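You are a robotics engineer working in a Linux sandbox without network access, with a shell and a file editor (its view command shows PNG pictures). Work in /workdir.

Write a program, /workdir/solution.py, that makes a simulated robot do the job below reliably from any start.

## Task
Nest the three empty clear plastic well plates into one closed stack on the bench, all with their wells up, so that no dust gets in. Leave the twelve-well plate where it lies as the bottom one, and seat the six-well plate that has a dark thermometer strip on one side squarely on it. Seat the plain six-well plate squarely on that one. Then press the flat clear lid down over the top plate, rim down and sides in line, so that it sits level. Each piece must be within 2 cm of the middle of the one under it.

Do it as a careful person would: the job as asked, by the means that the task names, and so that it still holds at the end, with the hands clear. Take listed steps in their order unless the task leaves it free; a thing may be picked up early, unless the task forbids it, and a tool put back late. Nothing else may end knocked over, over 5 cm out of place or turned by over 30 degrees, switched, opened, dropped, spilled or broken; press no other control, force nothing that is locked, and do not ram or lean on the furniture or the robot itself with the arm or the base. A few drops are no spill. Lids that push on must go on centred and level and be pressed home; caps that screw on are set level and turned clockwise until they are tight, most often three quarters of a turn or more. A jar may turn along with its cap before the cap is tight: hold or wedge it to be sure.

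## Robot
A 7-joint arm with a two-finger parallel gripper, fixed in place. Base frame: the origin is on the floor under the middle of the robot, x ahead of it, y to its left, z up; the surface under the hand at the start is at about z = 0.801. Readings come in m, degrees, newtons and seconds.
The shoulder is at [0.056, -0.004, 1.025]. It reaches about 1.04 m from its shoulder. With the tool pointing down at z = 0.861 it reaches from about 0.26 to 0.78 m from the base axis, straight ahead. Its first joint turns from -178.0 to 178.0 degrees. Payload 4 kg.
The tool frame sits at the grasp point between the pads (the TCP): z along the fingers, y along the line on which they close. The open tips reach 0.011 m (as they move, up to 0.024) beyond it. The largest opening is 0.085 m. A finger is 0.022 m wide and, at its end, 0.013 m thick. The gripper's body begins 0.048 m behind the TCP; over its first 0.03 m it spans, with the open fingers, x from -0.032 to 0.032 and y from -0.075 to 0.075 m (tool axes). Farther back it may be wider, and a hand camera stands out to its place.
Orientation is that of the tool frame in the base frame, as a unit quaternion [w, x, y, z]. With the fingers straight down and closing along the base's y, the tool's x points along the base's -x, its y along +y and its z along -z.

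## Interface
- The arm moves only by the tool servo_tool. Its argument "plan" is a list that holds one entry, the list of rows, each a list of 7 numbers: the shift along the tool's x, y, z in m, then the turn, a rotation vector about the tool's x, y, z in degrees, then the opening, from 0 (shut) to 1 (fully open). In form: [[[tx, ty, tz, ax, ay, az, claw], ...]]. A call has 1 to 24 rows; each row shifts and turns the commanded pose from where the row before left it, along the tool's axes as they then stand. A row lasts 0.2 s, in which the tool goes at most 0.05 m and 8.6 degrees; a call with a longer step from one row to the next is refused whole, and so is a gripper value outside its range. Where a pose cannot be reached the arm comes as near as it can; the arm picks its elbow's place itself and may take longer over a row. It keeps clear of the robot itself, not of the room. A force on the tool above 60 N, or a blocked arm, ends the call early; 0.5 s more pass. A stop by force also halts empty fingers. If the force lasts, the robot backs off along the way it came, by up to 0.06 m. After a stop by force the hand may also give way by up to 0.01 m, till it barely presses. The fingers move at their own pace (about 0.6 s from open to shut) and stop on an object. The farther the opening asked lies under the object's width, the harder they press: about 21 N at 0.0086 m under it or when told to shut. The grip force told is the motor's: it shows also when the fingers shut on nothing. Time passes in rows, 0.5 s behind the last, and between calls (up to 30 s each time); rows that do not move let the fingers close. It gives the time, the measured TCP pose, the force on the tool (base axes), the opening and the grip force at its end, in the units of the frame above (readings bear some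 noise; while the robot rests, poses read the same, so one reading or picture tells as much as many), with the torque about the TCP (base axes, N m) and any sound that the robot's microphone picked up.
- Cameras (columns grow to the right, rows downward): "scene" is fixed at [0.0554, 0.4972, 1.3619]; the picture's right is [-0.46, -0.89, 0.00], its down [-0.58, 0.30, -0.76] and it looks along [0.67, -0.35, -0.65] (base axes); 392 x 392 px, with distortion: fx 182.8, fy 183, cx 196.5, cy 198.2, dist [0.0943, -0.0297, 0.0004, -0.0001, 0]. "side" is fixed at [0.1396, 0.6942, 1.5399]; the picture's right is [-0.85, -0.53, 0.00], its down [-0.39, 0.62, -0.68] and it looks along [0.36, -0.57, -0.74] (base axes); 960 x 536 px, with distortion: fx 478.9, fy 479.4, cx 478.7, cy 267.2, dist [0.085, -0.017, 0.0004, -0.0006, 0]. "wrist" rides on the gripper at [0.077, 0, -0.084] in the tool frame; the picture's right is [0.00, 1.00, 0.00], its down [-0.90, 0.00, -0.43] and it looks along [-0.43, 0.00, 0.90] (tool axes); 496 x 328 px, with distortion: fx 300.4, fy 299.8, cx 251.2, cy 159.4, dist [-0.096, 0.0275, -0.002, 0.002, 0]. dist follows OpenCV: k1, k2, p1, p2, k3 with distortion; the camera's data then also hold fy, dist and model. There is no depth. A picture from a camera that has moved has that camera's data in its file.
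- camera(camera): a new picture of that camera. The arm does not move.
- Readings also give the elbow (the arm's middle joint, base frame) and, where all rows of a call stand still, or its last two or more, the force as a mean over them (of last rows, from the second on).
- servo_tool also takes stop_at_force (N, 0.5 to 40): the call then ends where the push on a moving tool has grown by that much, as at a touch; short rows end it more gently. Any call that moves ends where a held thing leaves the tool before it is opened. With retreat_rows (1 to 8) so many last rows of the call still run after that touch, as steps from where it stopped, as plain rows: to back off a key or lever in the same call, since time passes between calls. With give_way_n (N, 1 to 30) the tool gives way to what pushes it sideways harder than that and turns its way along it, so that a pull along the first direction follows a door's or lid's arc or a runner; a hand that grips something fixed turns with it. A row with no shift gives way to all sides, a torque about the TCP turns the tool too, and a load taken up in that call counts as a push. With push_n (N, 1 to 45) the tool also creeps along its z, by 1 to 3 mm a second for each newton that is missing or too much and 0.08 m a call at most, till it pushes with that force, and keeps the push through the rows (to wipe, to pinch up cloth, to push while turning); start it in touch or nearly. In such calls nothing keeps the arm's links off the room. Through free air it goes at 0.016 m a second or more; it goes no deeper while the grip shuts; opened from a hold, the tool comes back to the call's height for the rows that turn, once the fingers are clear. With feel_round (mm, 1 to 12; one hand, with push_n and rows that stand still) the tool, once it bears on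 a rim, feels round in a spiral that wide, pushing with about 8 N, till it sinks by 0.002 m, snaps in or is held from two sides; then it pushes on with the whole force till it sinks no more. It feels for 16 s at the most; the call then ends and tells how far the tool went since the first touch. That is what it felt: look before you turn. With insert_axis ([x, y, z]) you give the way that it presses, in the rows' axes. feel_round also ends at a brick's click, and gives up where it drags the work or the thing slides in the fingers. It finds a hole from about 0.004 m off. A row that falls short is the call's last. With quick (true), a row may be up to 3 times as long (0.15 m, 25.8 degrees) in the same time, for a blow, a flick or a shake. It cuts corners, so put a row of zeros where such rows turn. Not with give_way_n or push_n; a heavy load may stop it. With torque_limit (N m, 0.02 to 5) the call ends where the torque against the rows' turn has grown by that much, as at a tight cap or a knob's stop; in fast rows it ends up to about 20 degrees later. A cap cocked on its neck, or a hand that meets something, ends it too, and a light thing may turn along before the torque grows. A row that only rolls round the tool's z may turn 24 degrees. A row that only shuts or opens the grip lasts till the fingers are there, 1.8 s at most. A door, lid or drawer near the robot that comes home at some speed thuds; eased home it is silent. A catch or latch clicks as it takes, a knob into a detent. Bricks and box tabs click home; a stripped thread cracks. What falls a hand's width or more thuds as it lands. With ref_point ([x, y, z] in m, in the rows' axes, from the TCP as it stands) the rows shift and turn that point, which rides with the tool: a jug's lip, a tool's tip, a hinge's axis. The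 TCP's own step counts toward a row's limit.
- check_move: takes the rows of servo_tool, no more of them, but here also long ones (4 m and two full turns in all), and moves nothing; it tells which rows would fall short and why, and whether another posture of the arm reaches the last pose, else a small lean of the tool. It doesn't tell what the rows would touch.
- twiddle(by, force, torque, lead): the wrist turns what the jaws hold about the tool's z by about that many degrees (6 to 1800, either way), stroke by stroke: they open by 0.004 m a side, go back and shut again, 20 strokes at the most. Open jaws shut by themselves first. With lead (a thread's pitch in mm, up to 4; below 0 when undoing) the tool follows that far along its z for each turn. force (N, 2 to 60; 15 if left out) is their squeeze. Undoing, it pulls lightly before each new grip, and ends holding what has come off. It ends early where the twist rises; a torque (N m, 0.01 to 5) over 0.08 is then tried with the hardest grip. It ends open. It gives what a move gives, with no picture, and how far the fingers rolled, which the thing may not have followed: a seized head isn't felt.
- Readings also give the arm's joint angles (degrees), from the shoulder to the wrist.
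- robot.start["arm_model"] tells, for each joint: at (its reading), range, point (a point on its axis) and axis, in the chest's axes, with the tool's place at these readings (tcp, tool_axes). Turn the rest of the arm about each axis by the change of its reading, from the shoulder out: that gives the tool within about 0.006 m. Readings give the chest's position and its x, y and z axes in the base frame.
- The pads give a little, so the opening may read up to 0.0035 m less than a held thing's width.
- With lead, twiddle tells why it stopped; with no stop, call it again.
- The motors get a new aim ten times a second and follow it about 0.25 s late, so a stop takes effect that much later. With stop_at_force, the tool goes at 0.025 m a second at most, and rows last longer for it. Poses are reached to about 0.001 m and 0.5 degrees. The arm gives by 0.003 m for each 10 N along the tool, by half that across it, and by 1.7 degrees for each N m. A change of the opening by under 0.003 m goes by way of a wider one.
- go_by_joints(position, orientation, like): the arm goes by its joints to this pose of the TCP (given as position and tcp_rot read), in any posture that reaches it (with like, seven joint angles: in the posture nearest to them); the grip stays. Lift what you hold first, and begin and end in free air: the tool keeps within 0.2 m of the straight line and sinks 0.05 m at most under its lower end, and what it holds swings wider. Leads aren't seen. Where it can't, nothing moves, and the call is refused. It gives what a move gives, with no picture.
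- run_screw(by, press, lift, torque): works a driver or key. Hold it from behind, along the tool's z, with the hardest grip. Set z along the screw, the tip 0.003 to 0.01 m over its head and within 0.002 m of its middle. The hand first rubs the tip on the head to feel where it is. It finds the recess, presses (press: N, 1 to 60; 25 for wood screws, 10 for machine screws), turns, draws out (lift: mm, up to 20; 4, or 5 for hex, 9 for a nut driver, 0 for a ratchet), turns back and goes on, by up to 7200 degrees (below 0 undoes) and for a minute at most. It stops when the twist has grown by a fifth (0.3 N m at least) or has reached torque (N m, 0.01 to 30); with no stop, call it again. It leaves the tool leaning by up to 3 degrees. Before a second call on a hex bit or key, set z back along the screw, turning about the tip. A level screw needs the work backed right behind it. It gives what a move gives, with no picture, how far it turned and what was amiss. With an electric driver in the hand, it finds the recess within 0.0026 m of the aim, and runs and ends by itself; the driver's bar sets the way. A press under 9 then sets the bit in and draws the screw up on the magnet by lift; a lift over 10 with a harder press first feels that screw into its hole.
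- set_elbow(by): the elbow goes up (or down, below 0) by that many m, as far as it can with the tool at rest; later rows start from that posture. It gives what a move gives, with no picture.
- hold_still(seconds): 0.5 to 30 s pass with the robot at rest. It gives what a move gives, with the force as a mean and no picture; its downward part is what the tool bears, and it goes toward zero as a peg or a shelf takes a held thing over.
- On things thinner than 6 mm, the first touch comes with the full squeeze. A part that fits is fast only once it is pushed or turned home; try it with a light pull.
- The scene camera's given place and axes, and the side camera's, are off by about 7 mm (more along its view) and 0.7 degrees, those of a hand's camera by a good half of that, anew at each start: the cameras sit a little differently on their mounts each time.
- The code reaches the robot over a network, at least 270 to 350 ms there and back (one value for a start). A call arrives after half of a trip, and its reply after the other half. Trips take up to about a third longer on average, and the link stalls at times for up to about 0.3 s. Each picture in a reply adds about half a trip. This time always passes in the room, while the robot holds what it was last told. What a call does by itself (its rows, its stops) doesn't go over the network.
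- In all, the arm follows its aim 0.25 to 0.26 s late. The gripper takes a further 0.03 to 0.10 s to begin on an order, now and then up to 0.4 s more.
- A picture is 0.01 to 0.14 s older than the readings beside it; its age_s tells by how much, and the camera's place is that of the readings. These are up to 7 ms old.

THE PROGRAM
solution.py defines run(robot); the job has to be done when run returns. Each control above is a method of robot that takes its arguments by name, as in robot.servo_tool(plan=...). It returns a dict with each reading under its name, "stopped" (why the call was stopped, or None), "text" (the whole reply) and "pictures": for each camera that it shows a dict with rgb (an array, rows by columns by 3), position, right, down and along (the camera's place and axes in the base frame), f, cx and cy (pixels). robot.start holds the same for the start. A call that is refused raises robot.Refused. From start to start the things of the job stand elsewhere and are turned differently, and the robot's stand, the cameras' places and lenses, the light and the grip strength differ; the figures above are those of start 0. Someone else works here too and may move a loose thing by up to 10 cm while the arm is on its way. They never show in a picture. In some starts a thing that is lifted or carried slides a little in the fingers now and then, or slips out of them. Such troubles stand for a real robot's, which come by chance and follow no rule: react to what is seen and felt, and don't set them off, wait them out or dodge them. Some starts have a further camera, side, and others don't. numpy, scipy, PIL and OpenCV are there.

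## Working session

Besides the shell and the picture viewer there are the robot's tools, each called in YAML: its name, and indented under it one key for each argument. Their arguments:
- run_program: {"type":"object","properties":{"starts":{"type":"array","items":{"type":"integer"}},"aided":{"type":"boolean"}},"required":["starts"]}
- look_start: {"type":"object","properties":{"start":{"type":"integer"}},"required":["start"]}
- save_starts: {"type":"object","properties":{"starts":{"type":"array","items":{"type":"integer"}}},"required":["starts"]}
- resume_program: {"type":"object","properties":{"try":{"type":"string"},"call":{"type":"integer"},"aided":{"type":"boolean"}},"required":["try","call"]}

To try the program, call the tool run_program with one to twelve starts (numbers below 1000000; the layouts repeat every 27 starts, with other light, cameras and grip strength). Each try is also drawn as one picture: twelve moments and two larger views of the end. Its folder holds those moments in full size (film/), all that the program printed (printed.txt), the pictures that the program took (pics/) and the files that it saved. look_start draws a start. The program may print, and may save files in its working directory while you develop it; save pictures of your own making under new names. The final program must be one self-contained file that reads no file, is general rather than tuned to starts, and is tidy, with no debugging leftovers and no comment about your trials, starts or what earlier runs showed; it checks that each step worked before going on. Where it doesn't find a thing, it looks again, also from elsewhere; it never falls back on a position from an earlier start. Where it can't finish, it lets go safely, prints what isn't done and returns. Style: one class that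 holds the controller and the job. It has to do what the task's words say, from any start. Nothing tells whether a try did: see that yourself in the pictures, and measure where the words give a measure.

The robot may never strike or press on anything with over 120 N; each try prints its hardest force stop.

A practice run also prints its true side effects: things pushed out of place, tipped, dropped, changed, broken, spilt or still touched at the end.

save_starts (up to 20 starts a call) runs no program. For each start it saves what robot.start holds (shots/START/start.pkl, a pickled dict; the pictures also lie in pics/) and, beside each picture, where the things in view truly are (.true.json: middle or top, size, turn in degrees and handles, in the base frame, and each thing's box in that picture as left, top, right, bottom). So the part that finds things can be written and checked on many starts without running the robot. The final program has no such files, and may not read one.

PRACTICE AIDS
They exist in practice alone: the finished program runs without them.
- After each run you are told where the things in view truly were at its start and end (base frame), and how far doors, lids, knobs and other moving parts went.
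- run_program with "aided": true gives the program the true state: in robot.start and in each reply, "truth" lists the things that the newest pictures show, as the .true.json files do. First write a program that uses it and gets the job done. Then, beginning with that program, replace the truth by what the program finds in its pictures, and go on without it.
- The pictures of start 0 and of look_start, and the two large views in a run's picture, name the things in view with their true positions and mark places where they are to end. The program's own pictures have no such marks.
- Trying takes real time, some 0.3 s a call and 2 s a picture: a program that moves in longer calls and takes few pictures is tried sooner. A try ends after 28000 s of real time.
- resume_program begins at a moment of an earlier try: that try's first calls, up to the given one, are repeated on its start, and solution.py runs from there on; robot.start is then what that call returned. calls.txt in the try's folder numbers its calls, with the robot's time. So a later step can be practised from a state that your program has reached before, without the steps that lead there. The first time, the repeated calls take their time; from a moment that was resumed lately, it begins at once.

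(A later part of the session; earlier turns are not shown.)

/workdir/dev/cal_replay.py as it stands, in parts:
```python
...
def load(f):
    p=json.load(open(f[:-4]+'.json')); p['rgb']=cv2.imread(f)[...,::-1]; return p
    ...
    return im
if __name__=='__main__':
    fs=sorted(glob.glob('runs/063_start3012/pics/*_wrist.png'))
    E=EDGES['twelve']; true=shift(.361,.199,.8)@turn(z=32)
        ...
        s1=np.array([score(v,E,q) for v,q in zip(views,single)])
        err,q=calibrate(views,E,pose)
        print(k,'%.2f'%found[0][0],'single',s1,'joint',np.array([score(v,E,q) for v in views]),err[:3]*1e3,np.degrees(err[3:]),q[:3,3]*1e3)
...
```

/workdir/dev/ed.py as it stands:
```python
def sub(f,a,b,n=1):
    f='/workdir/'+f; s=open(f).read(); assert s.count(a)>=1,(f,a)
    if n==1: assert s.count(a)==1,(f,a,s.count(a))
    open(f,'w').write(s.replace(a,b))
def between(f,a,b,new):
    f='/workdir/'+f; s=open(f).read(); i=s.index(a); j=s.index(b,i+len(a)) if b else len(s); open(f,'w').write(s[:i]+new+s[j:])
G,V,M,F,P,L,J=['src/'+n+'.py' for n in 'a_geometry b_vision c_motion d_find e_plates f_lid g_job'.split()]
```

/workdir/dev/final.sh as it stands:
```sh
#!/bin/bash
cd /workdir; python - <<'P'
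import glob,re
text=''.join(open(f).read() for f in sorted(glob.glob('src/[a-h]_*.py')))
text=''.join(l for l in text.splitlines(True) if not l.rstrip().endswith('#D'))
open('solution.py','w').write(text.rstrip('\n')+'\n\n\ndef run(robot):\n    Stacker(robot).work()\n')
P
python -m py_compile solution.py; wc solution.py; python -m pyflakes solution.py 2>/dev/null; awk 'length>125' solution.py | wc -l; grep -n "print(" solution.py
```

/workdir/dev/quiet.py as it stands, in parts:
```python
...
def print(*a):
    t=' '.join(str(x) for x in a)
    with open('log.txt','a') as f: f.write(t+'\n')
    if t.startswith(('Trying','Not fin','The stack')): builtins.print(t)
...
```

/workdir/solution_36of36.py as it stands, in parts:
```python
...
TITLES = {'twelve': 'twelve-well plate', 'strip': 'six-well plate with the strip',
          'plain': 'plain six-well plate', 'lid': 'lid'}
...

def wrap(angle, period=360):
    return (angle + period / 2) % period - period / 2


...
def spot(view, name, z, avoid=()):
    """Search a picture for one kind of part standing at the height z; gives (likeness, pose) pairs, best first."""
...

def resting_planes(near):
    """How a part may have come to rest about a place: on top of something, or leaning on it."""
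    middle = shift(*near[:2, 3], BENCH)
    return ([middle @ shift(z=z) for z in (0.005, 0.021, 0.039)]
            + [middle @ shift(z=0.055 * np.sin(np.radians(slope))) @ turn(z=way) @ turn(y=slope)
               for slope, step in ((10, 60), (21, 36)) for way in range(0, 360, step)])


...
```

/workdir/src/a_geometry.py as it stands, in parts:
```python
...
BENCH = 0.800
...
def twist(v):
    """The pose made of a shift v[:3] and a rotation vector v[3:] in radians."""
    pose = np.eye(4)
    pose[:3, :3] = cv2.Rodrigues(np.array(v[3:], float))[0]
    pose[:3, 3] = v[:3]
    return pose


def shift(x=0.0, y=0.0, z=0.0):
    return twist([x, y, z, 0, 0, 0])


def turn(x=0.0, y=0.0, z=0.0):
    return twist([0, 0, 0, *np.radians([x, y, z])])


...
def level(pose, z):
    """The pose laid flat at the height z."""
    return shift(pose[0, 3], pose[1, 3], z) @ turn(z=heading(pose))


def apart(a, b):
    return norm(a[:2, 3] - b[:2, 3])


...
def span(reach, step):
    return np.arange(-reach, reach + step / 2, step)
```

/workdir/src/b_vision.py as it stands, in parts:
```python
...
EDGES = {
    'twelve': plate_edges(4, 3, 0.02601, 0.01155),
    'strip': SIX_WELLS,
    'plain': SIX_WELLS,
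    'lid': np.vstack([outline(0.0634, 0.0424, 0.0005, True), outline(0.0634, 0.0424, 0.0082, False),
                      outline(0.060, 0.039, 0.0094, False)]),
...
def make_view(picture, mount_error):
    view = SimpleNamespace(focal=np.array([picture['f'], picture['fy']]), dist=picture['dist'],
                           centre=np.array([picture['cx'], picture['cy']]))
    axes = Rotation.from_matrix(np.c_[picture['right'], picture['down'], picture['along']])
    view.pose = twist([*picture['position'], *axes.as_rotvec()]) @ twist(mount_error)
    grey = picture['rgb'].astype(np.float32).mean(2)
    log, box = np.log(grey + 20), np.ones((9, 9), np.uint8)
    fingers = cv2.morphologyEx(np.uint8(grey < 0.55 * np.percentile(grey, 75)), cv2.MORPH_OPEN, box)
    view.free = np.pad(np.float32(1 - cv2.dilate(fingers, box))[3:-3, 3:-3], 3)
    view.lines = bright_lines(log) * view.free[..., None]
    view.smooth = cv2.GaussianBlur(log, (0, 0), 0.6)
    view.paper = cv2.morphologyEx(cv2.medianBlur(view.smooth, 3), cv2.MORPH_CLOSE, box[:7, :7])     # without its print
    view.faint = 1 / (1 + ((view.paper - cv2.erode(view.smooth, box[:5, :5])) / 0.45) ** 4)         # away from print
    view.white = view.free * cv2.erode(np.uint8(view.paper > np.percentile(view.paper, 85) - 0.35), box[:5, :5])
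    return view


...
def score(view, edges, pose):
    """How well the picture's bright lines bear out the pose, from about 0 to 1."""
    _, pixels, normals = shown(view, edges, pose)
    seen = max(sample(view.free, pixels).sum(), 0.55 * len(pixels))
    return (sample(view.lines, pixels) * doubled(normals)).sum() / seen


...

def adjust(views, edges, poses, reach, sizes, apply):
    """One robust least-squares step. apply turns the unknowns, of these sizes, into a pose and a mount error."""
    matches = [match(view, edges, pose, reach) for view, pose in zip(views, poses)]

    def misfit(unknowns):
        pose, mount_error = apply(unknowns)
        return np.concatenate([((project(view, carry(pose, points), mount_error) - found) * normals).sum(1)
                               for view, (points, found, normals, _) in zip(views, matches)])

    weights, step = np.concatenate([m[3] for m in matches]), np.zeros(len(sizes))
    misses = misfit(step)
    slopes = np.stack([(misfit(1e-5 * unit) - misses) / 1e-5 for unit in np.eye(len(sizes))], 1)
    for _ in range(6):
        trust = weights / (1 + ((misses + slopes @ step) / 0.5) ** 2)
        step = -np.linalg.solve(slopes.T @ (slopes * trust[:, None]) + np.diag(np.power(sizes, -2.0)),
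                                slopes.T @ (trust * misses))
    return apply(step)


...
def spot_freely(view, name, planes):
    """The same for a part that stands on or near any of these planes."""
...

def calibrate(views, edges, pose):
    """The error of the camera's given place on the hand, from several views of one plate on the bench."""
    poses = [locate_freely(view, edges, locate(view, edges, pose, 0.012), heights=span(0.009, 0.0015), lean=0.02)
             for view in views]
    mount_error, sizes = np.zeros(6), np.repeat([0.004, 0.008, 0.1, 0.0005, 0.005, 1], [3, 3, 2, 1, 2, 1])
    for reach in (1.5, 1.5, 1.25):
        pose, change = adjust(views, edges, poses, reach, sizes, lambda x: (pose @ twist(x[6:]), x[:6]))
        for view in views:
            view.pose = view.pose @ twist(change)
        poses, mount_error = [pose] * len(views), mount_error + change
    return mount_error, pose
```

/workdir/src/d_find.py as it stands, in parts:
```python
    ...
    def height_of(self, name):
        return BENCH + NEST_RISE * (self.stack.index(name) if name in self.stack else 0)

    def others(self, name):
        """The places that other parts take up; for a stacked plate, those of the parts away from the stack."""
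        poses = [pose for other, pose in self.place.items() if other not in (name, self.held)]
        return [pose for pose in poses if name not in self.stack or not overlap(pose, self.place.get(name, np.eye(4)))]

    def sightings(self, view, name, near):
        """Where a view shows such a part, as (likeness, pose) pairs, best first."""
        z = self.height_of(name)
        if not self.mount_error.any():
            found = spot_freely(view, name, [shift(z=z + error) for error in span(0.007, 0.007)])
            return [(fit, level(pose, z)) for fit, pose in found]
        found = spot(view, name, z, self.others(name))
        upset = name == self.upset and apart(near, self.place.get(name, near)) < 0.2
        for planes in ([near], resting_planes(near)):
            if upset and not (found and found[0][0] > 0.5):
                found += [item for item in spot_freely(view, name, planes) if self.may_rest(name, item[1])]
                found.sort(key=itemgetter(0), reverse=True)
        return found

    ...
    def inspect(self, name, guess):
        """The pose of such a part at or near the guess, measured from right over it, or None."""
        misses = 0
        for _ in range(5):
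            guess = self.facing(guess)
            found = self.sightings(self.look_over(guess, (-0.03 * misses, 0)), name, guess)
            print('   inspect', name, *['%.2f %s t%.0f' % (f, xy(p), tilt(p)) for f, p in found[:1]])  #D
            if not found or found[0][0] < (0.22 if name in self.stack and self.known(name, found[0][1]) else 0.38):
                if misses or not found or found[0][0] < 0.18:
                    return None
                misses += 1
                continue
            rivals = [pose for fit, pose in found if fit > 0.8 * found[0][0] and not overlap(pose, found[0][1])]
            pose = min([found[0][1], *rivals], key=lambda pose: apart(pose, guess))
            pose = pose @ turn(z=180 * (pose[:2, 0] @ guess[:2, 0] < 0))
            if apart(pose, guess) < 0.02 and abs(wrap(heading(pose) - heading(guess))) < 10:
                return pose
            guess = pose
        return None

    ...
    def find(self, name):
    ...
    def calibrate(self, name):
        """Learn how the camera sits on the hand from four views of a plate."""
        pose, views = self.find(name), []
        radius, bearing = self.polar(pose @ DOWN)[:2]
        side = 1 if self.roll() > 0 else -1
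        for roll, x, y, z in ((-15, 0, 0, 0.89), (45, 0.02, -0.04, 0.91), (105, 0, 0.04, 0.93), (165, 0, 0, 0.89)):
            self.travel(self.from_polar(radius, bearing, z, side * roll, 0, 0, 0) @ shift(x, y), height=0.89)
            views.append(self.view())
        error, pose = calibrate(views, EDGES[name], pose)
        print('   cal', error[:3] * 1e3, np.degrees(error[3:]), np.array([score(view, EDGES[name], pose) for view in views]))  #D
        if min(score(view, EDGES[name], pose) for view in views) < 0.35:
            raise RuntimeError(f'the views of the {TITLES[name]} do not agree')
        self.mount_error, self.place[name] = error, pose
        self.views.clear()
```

```bash
cd /workdir; cat > /tmp/e4.py <<'E'
exec(open('dev/ed.py').read())
sub(V,"def adjust(views, edges, poses, reach, sizes, apply):","def adjust(views, edges, poses, reach, sizes, apply, scatters=(0.5,) * 6):")
sub(V,"""    for _ in range(6):
        trust = weights / (1 + ((misses + slopes @ step) / 0.5) ** 2)
""","""    for scatter in scatters:
        trust = weights / (1 + ((misses + slopes @ step) / scatter) ** 2)
""")
s=open(V).read(); i=s.index('def calibrate(views')
open(V,'w').write(s[:i]+'''def calibrate(views, edges, poses):
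    """The error of the camera's given place on the hand, from views of one plate on the bench and its pose in each."""
    pose, mount_error = level(poses[0], BENCH), np.zeros(6)
    sizes = np.repeat([0.004, 0.008, 0.1, 0.0005, 0.005, 1], [3, 3, 2, 1, 2, 1])
    for reach, widest in ((1.5, 50), (1.5, 0.5), (1.5, 0.5), (1.25, 0.5)):
        pose, change = adjust(views, edges, poses, reach, sizes, lambda x: (pose @ twist(x[6:]), x[:6]),
                              np.geomspace(widest, 0.5, 8))
        for view in views:
            view.pose = view.pose @ twist(change)
        poses, mount_error = [pose] * len(views), mount_error + change
    return mount_error, pose


''')
E
python /tmp/e4.py; tail -c 300 src_bak7/b_vision.py | cat -A | tail -4
cat > dev/cal2.py <<'E'
import sys,glob,re,time,os
os.environ['OMP_NUM_THREADS']='1'
exec(open('dev/cal_replay.py').read().split("if __name__")[0])
old={}; exec(open('src_bak7/a_geometry.py').read()+open('src_bak7/b_vision.py').read(),old)
E=EDGES['twelve']
def near(view,pose):
    found=[(f,q) for f,q in spot_freely(view,'twelve',[shift(z=BENCH+e) for e in span(.007,.007)]) if apart(q,pose)<.05]
    if not found: return 0,pose
    f,q=found[0]; return f,q@turn(z=180*(q[:2,0]@pose[:2,0]<0))
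def test(ps,tag,inject=np.zeros(6)):
    t=time.process_time()
    v0=make_view(ps[0],inject); found=spot_freely(v0,'twelve',[shift(z=BENCH+e) for e in span(.007,.007)]); pose=level(found[0][1],BENCH)
    views=[make_view(p,inject) for p in ps[1:]]; s=[near(v,pose) for v in views]
    err,q=calibrate(views,E,[x[1] for x in s])
    vo=[make_view(p,inject) for p in ps[1:]]; e0,q0=old['calibrate'](vo,E,pose)
    return '%s single %s joint %s %s %s %s | old %.2f d %.2fmm %.2fdeg'%(tag,np.array([x[0] for x in s]),np.array([score(v,E,q) for v in views]),((err+inject)[:3]*1e3).round(1),np.degrees((err+inject)[3:]),(q[:2,3]*1e3).round(1),min(score(v,E,q0) for v in vo),norm((err-e0)[:3])*1e3,np.degrees(norm((err-e0)[3:])))
def calviews(d):
    fs=sorted(glob.glob(d+'/pics/*_wrist.png')); z=[json.load(open(f[:-4]+'.json'))['position'][2] for f in fs]
    for k in range(1,len(fs)-4):
        if np.allclose(z[k+1:k+5],[.974,.994,1.014,.974],atol=.004): return [load(f) for f in fs[k:k+5]]
def job(d):
    ps=calviews(d)
    return test(ps,d[-9:]) if ps else d+' none'
if __name__=='__main__':
    from multiprocessing import Pool
    cv2.setNumThreads(1)
    fs=sorted(glob.glob('runs/063_start3012/pics/*_wrist.png'))
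    for k in (4,9,14,59): print(test([load(f) for f in fs[k:k+5]],str(k)))
    with Pool(os.cpu_count()) as P: out=P.map(job,sorted(glob.glob('runs/05[89]_*')+glob.glob('runs/06[03]_*')))
    open('v/cal2.txt','w').write('\n'.join(out))
E
nproc; time python dev/cal2.py; python - <<'E'
import re,numpy as np
L=open('/workdir/v/cal2.txt').read().splitlines()
print(len(L),[l for l in L if 'none' in l])
R=[]
for l in L:
    if 'none' in l: continue
    g=[np.array(x.split(),float) for x in re.findall(r'\[([^\]]*)\]',l)]; o=[float(x) for x in re.findall(r'old (\S+) d (\S+)mm (\S+)deg',l)[0]]
    R.append([g[0].min(),g[1].min(),np.linalg.norm(g[2]),np.linalg.norm(g[3]),*o])
    if o[1]>0.3 or g[1].min()<.47 or np.linalg.norm(g[2])>9: print(l)
R=np.array(R); print(np.percentile(R,[0,5,50,95,100],axis=0).round(2))
E
```

```text
        poses, mount_error = [pose] * len(views), mount_error + change$
    return mount_error, pose$
$
$
2
4 single [0.57 0.58 0.63 0.76] joint [0.56 0.58 0.62 0.75] [4.1 4.4 9.2] [-0.53  0.18  0.29] [361.2 199.4] | old -0.02 d 6.66mm 0.36deg
9 single [0.55 0.53 0.63 0.75] joint [0.55 0.53 0.62 0.75] [3.4 4.5 9.1] [-0.46  0.4  -0.09] [361.4 199.4] | old -0.01 d 8.88mm 1.57deg
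14 single [0.53 0.54 0.63 0.76] joint [0.52 0.54 0.63 0.75] [3.8 5.2 9.1] [-0.3   0.29 -0.03] [361.5 199.3] | old -0.01 d 9.34mm 1.34deg
59 single [0.55 0.53 0.64 0.75] joint [0.54 0.53 0.63 0.75] [4.  4.7 9.2] [-0.41  0.23 -0.14] [361.3 199.3] | old -0.01 d 6.46mm 1.43deg
48 []
start2000 single [0.64 0.45 0.63 0.76] joint [0.62 0.44 0.62 0.74] [ 2.6 -3.6 -6.2] [-0.53 -0.09  0.16] [492.9  77.9] | old 0.44 d 0.00mm 0.00deg
start2002 single [0.71 0.62 0.77 0.7 ] joint [0.7  0.62 0.77 0.7 ] [  6.4   1.  -10.9] [-0.17 -0.16 -0.19] [483.1  57.5] | old 0.62 d 0.01mm 0.00deg
start2010 single [0.76 0.72 0.73 0.83] joint [0.75 0.71 0.71 0.82] [ -2.5  -1.6 -11.7] [ 0.13  0.05 -0.33] [318.6 161. ] | old 0.71 d 0.04mm 0.00deg
start3005 single [0.79 0.77 0.78 0.88] joint [0.79 0.77 0.76 0.88] [ -1.4   1.8 -10.2] [-0.37 -0.31 -0.44] [275.9 359.4] | old 0.76 d 0.01mm 0.00deg
start3012 single [0.57 0.58 0.63 0.76] joint [0.56 0.58 0.62 0.75] [4.1 4.4 9.2] [-0.53  0.18  0.29] [361.2 199.4] | old -0.02 d 6.66mm 0.36deg
[[ 4.500e-01  4.400e-01  1.030e+00  1.400e-01 -2.000e-02  0.000e+00
   0.000e+00]
 [ 5.000e-01  5.000e-01  1.390e+00  1.800e-01  4.800e-01  0.000e+00
   0.000e+00]
 [ 6.400e-01  6.400e-01  5.900e+00  4.400e-01  6.400e-01  1.000e-02
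   0.000e+00]
 [ 7.600e-01  7.600e-01  1.080e+01  7.000e-01  7.600e-01  4.000e-02
   0.000e+00]
 [ 7.900e-01  7.700e-01  1.268e+01  7.700e-01  7.700e-01  6.660e+00
   3.600e-01]]
real	2m59.761s
user	4m45.714s
sys	0m42.303s
```

```bash
cd /workdir; cat > /tmp/e5.py <<'E'
exec(open('dev/ed.py').read())
sub(G,"""def wrap(angle, period=360):""",'''def aligned(pose, other):
    """A part's pose or its half turn, whichever points the other's way."""
    return pose @ turn(z=180 * (pose[:2, 0] @ other[:2, 0] < 0))


def wrap(angle, period=360):''')
sub(V,"""def resting_planes(near):""",'''def spot_roughly(view, name):
    """The same for a part on the bench, while the camera's place on the hand is known only roughly."""
    return spot_freely(view, name, [shift(z=BENCH + error) for error in span(0.014, 0.007)])


def resting_planes(near):''')
sub(F,"""        z = self.height_of(name)
        if not self.mount_error.any():
            found = spot_freely(view, name, [shift(z=z + error) for error in span(0.007, 0.007)])
            return [(fit, level(pose, z)) for fit, pose in found]
        found = spot(view, name, z, self.others(name))
""","""        if not self.mount_error.any():
            return [(fit, level(pose, BENCH)) for fit, pose in spot_roughly(view, name)]
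        found = spot(view, name, self.height_of(name), self.others(name))
""")
sub(F,"""            pose = min([found[0][1], *rivals], key=lambda pose: apart(pose, guess))
            pose = pose @ turn(z=180 * (pose[:2, 0] @ guess[:2, 0] < 0))
""","""            pose = aligned(min([found[0][1], *rivals], key=lambda pose: apart(pose, guess)), guess)
""")
sub(F,"""        pose, views = self.find(name), []
""","""        pose, edges, views, poses = self.find(name), EDGES[name], [], []
""")
sub(F,"""            views.append(self.view())
        error, pose = calibrate(views, EDGES[name], pose)
""","""            views.append(self.view())
            found = [seen for fit, seen in spot_roughly(views[-1], name) if fit > 0.25 and apart(seen, pose) < 0.06]
            if not found:
                raise RuntimeError(f'the {TITLES[name]} was lost from view')
            poses.append(aligned(found[0], pose))
        fits = [score(view, edges, seen) for view, seen in zip(views, poses)]
        error, pose = calibrate(views, edges, poses)
""")
sub(F,"""        if min(score(view, EDGES[name], pose) for view in views) < 0.35:
""","""        if any(score(view, edges, pose) < 0.8 * fit for view, fit in zip(views, fits)):
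""")
E
python /tmp/e5.py; sed -n '/def calibrate(self/,$p' src/d_find.py
cat > dev/cal3.py <<'E'
import os
os.environ['OMP_NUM_THREADS']='1'; os.environ['OPENBLAS_NUM_THREADS']='1'
exec(open('dev/cal2.py').read().split("def job(")[0])
known={}
for l in open('v/cal2.txt'):
    g=[np.array(x.split(),float) for x in re.findall(r'\[([^\]]*)\]',l)]; known[l.split()[0]]=(np.r_[g[2]/1e3,np.radians(g[3])],g[4]/1e3)
def job(d):
    rng=np.random.default_rng(int(d[-4:])); true,xy=known[d[-9:]]
    want=np.r_[rng.choice([-1,1],3)*[.007,.007,.017]*rng.uniform(.7,1.1,3),np.radians(rng.normal(0,.6,3))]
    inject=true-want; ps=calviews(d)
    found=spot_roughly(make_view(ps[0],inject),'twelve'); pose=level(found[0][1],BENCH)
    views=[make_view(p,inject) for p in ps[1:]]; poses=[]
    for v in views:
        f=[q for fit,q in spot_roughly(v,'twelve') if fit>.25 and apart(q,pose)<.06]
        if not f: return d[-9:]+' LOST'
        poses.append(aligned(f[0],pose))
    fits=np.array([score(v,E,q) for v,q in zip(views,poses)])
    err,q=calibrate(views,E,poses); j=np.array([score(v,E,q) for v in views])
    return '%s first %.2f ratio %.2f min %.2f err %.1fmm %.2fdeg place %.1fmm'%(d[-9:],found[0][0],(j/fits).min(),j.min(),norm((err-want)[:3])*1e3,np.degrees(norm((err-want)[3:])),norm(q[:2,3]-xy)*1e3)
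if __name__=='__main__':
    from multiprocessing import Pool
    cv2.setNumThreads(1)
    with Pool(2) as P: print('\n'.join(P.map(job,sorted(glob.glob('runs/058_*')+glob.glob('runs/063_*')))))
E
time python dev/cal3.py
```

```text
    def calibrate(self, name):
        """Learn how the camera sits on the hand from four views of a plate."""
        pose, edges, views, poses = self.find(name), EDGES[name], [], []
        radius, bearing = self.polar(pose @ DOWN)[:2]
        side = 1 if self.roll() > 0 else -1
        for roll, x, y, z in ((-15, 0, 0, 0.89), (45, 0.02, -0.04, 0.91), (105, 0, 0.04, 0.93), (165, 0, 0, 0.89)):
            self.travel(self.from_polar(radius, bearing, z, side * roll, 0, 0, 0) @ shift(x, y), height=0.89)
            views.append(self.view())
            found = [seen for fit, seen in spot_roughly(views[-1], name) if fit > 0.25 and apart(seen, pose) < 0.06]
            if not found:
                raise RuntimeError(f'the {TITLES[name]} was lost from view')
            poses.append(aligned(found[0], pose))
        fits = [score(view, edges, seen) for view, seen in zip(views, poses)]
        error, pose = calibrate(views, edges, poses)
        print('   cal', error[:3] * 1e3, np.degrees(error[3:]), np.array([score(view, EDGES[name], pose) for view in views]))  #D
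        if any(score(view, edges, pose) < 0.8 * fit for view, fit in zip(views, fits)):
            raise RuntimeError(f'the views of the {TITLES[name]} do not agree')
        self.mount_error, self.place[name] = error, pose
        self.views.clear()

start2000 first 0.65 ratio 0.97 min 0.44 err 0.3mm 0.01deg place 0.0mm
start2001 first 0.66 ratio 0.98 min 0.61 err 0.3mm 0.01deg place 0.0mm
start2002 first 0.74 ratio 0.99 min 0.62 err 0.2mm 0.01deg place 0.0mm
start2003 first 0.72 ratio 0.98 min 0.55 err 0.8mm 0.00deg place 0.0mm
start2004 first 0.71 ratio 0.98 min 0.63 err 0.4mm 0.01deg place 0.0mm
start2005 first 0.82 ratio 0.99 min 0.68 err 0.1mm 0.00deg place 0.0mm
start2006 first 0.71 ratio 0.97 min 0.72 err 0.3mm 0.01deg place 0.0mm
start2007 first 0.77 ratio 0.98 min 0.63 err 0.3mm 0.01deg place 0.0mm
start2008 first 0.78 ratio 0.98 min 0.67 err 0.3mm 0.01deg place 0.0mm
start2009 first 0.77 ratio 0.98 min 0.69 err 0.4mm 0.01deg place 0.0mm
start2010 first 0.71 ratio 0.98 min 0.71 err 0.5mm 0.01deg place 0.1mm
start2011 first 0.71 ratio 0.99 min 0.69 err 0.2mm 0.01deg place 0.1mm
start3001 first 0.75 ratio 0.98 min 0.59 err 0.4mm 0.01deg place 0.0mm
start3003 first 0.81 ratio 0.99 min 0.65 err 0.2mm 0.01deg place 0.0mm
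start3005 first 0.75 ratio 0.98 min 0.76 err 0.6mm 0.01deg place 0.0mm
start3008 first 0.73 ratio 0.98 min 0.66 err 0.4mm 0.01deg place 0.0mm
start3010 first 0.72 ratio 0.98 min 0.68 err 0.4mm 0.01deg place 0.0mm
start3012 first 0.69 ratio 0.99 min 0.56 err 0.3mm 0.01deg place 0.0mm
start3014 first 0.83 ratio 0.99 min 0.72 err 0.4mm 0.01deg place 0.0mm
start3017 first 0.61 ratio 0.98 min 0.66 err 0.3mm 0.01deg place 0.0mm
start3019 first 0.86 ratio 0.97 min 0.63 err 0.7mm 0.01deg place 0.0mm
start3021 first 0.77 ratio 0.99 min 0.66 err 0.2mm 0.01deg place 0.0mm
start3023 first 0.66 ratio 0.97 min 0.49 err 0.3mm 0.01deg place 0.0mm
start3050 first 0.62 ratio 0.97 min 0.55 err 0.3mm 0.00deg place 0.0mm
real	1m58.169s
user	3m16.088s
sys	0m34.081s
```

```bash
cd /workdir; cp -r src src_bak8; dev/final.sh; awk 'length>120' solution.py
```

```text
 1107  7012 56602 solution.py
0
1084:                print(f'Trying again: {trouble}.')
1097:            print('The stack is closed.')
1100:            print(f'Not finished, since {trouble}. Not on the stack: {missing}.')
```

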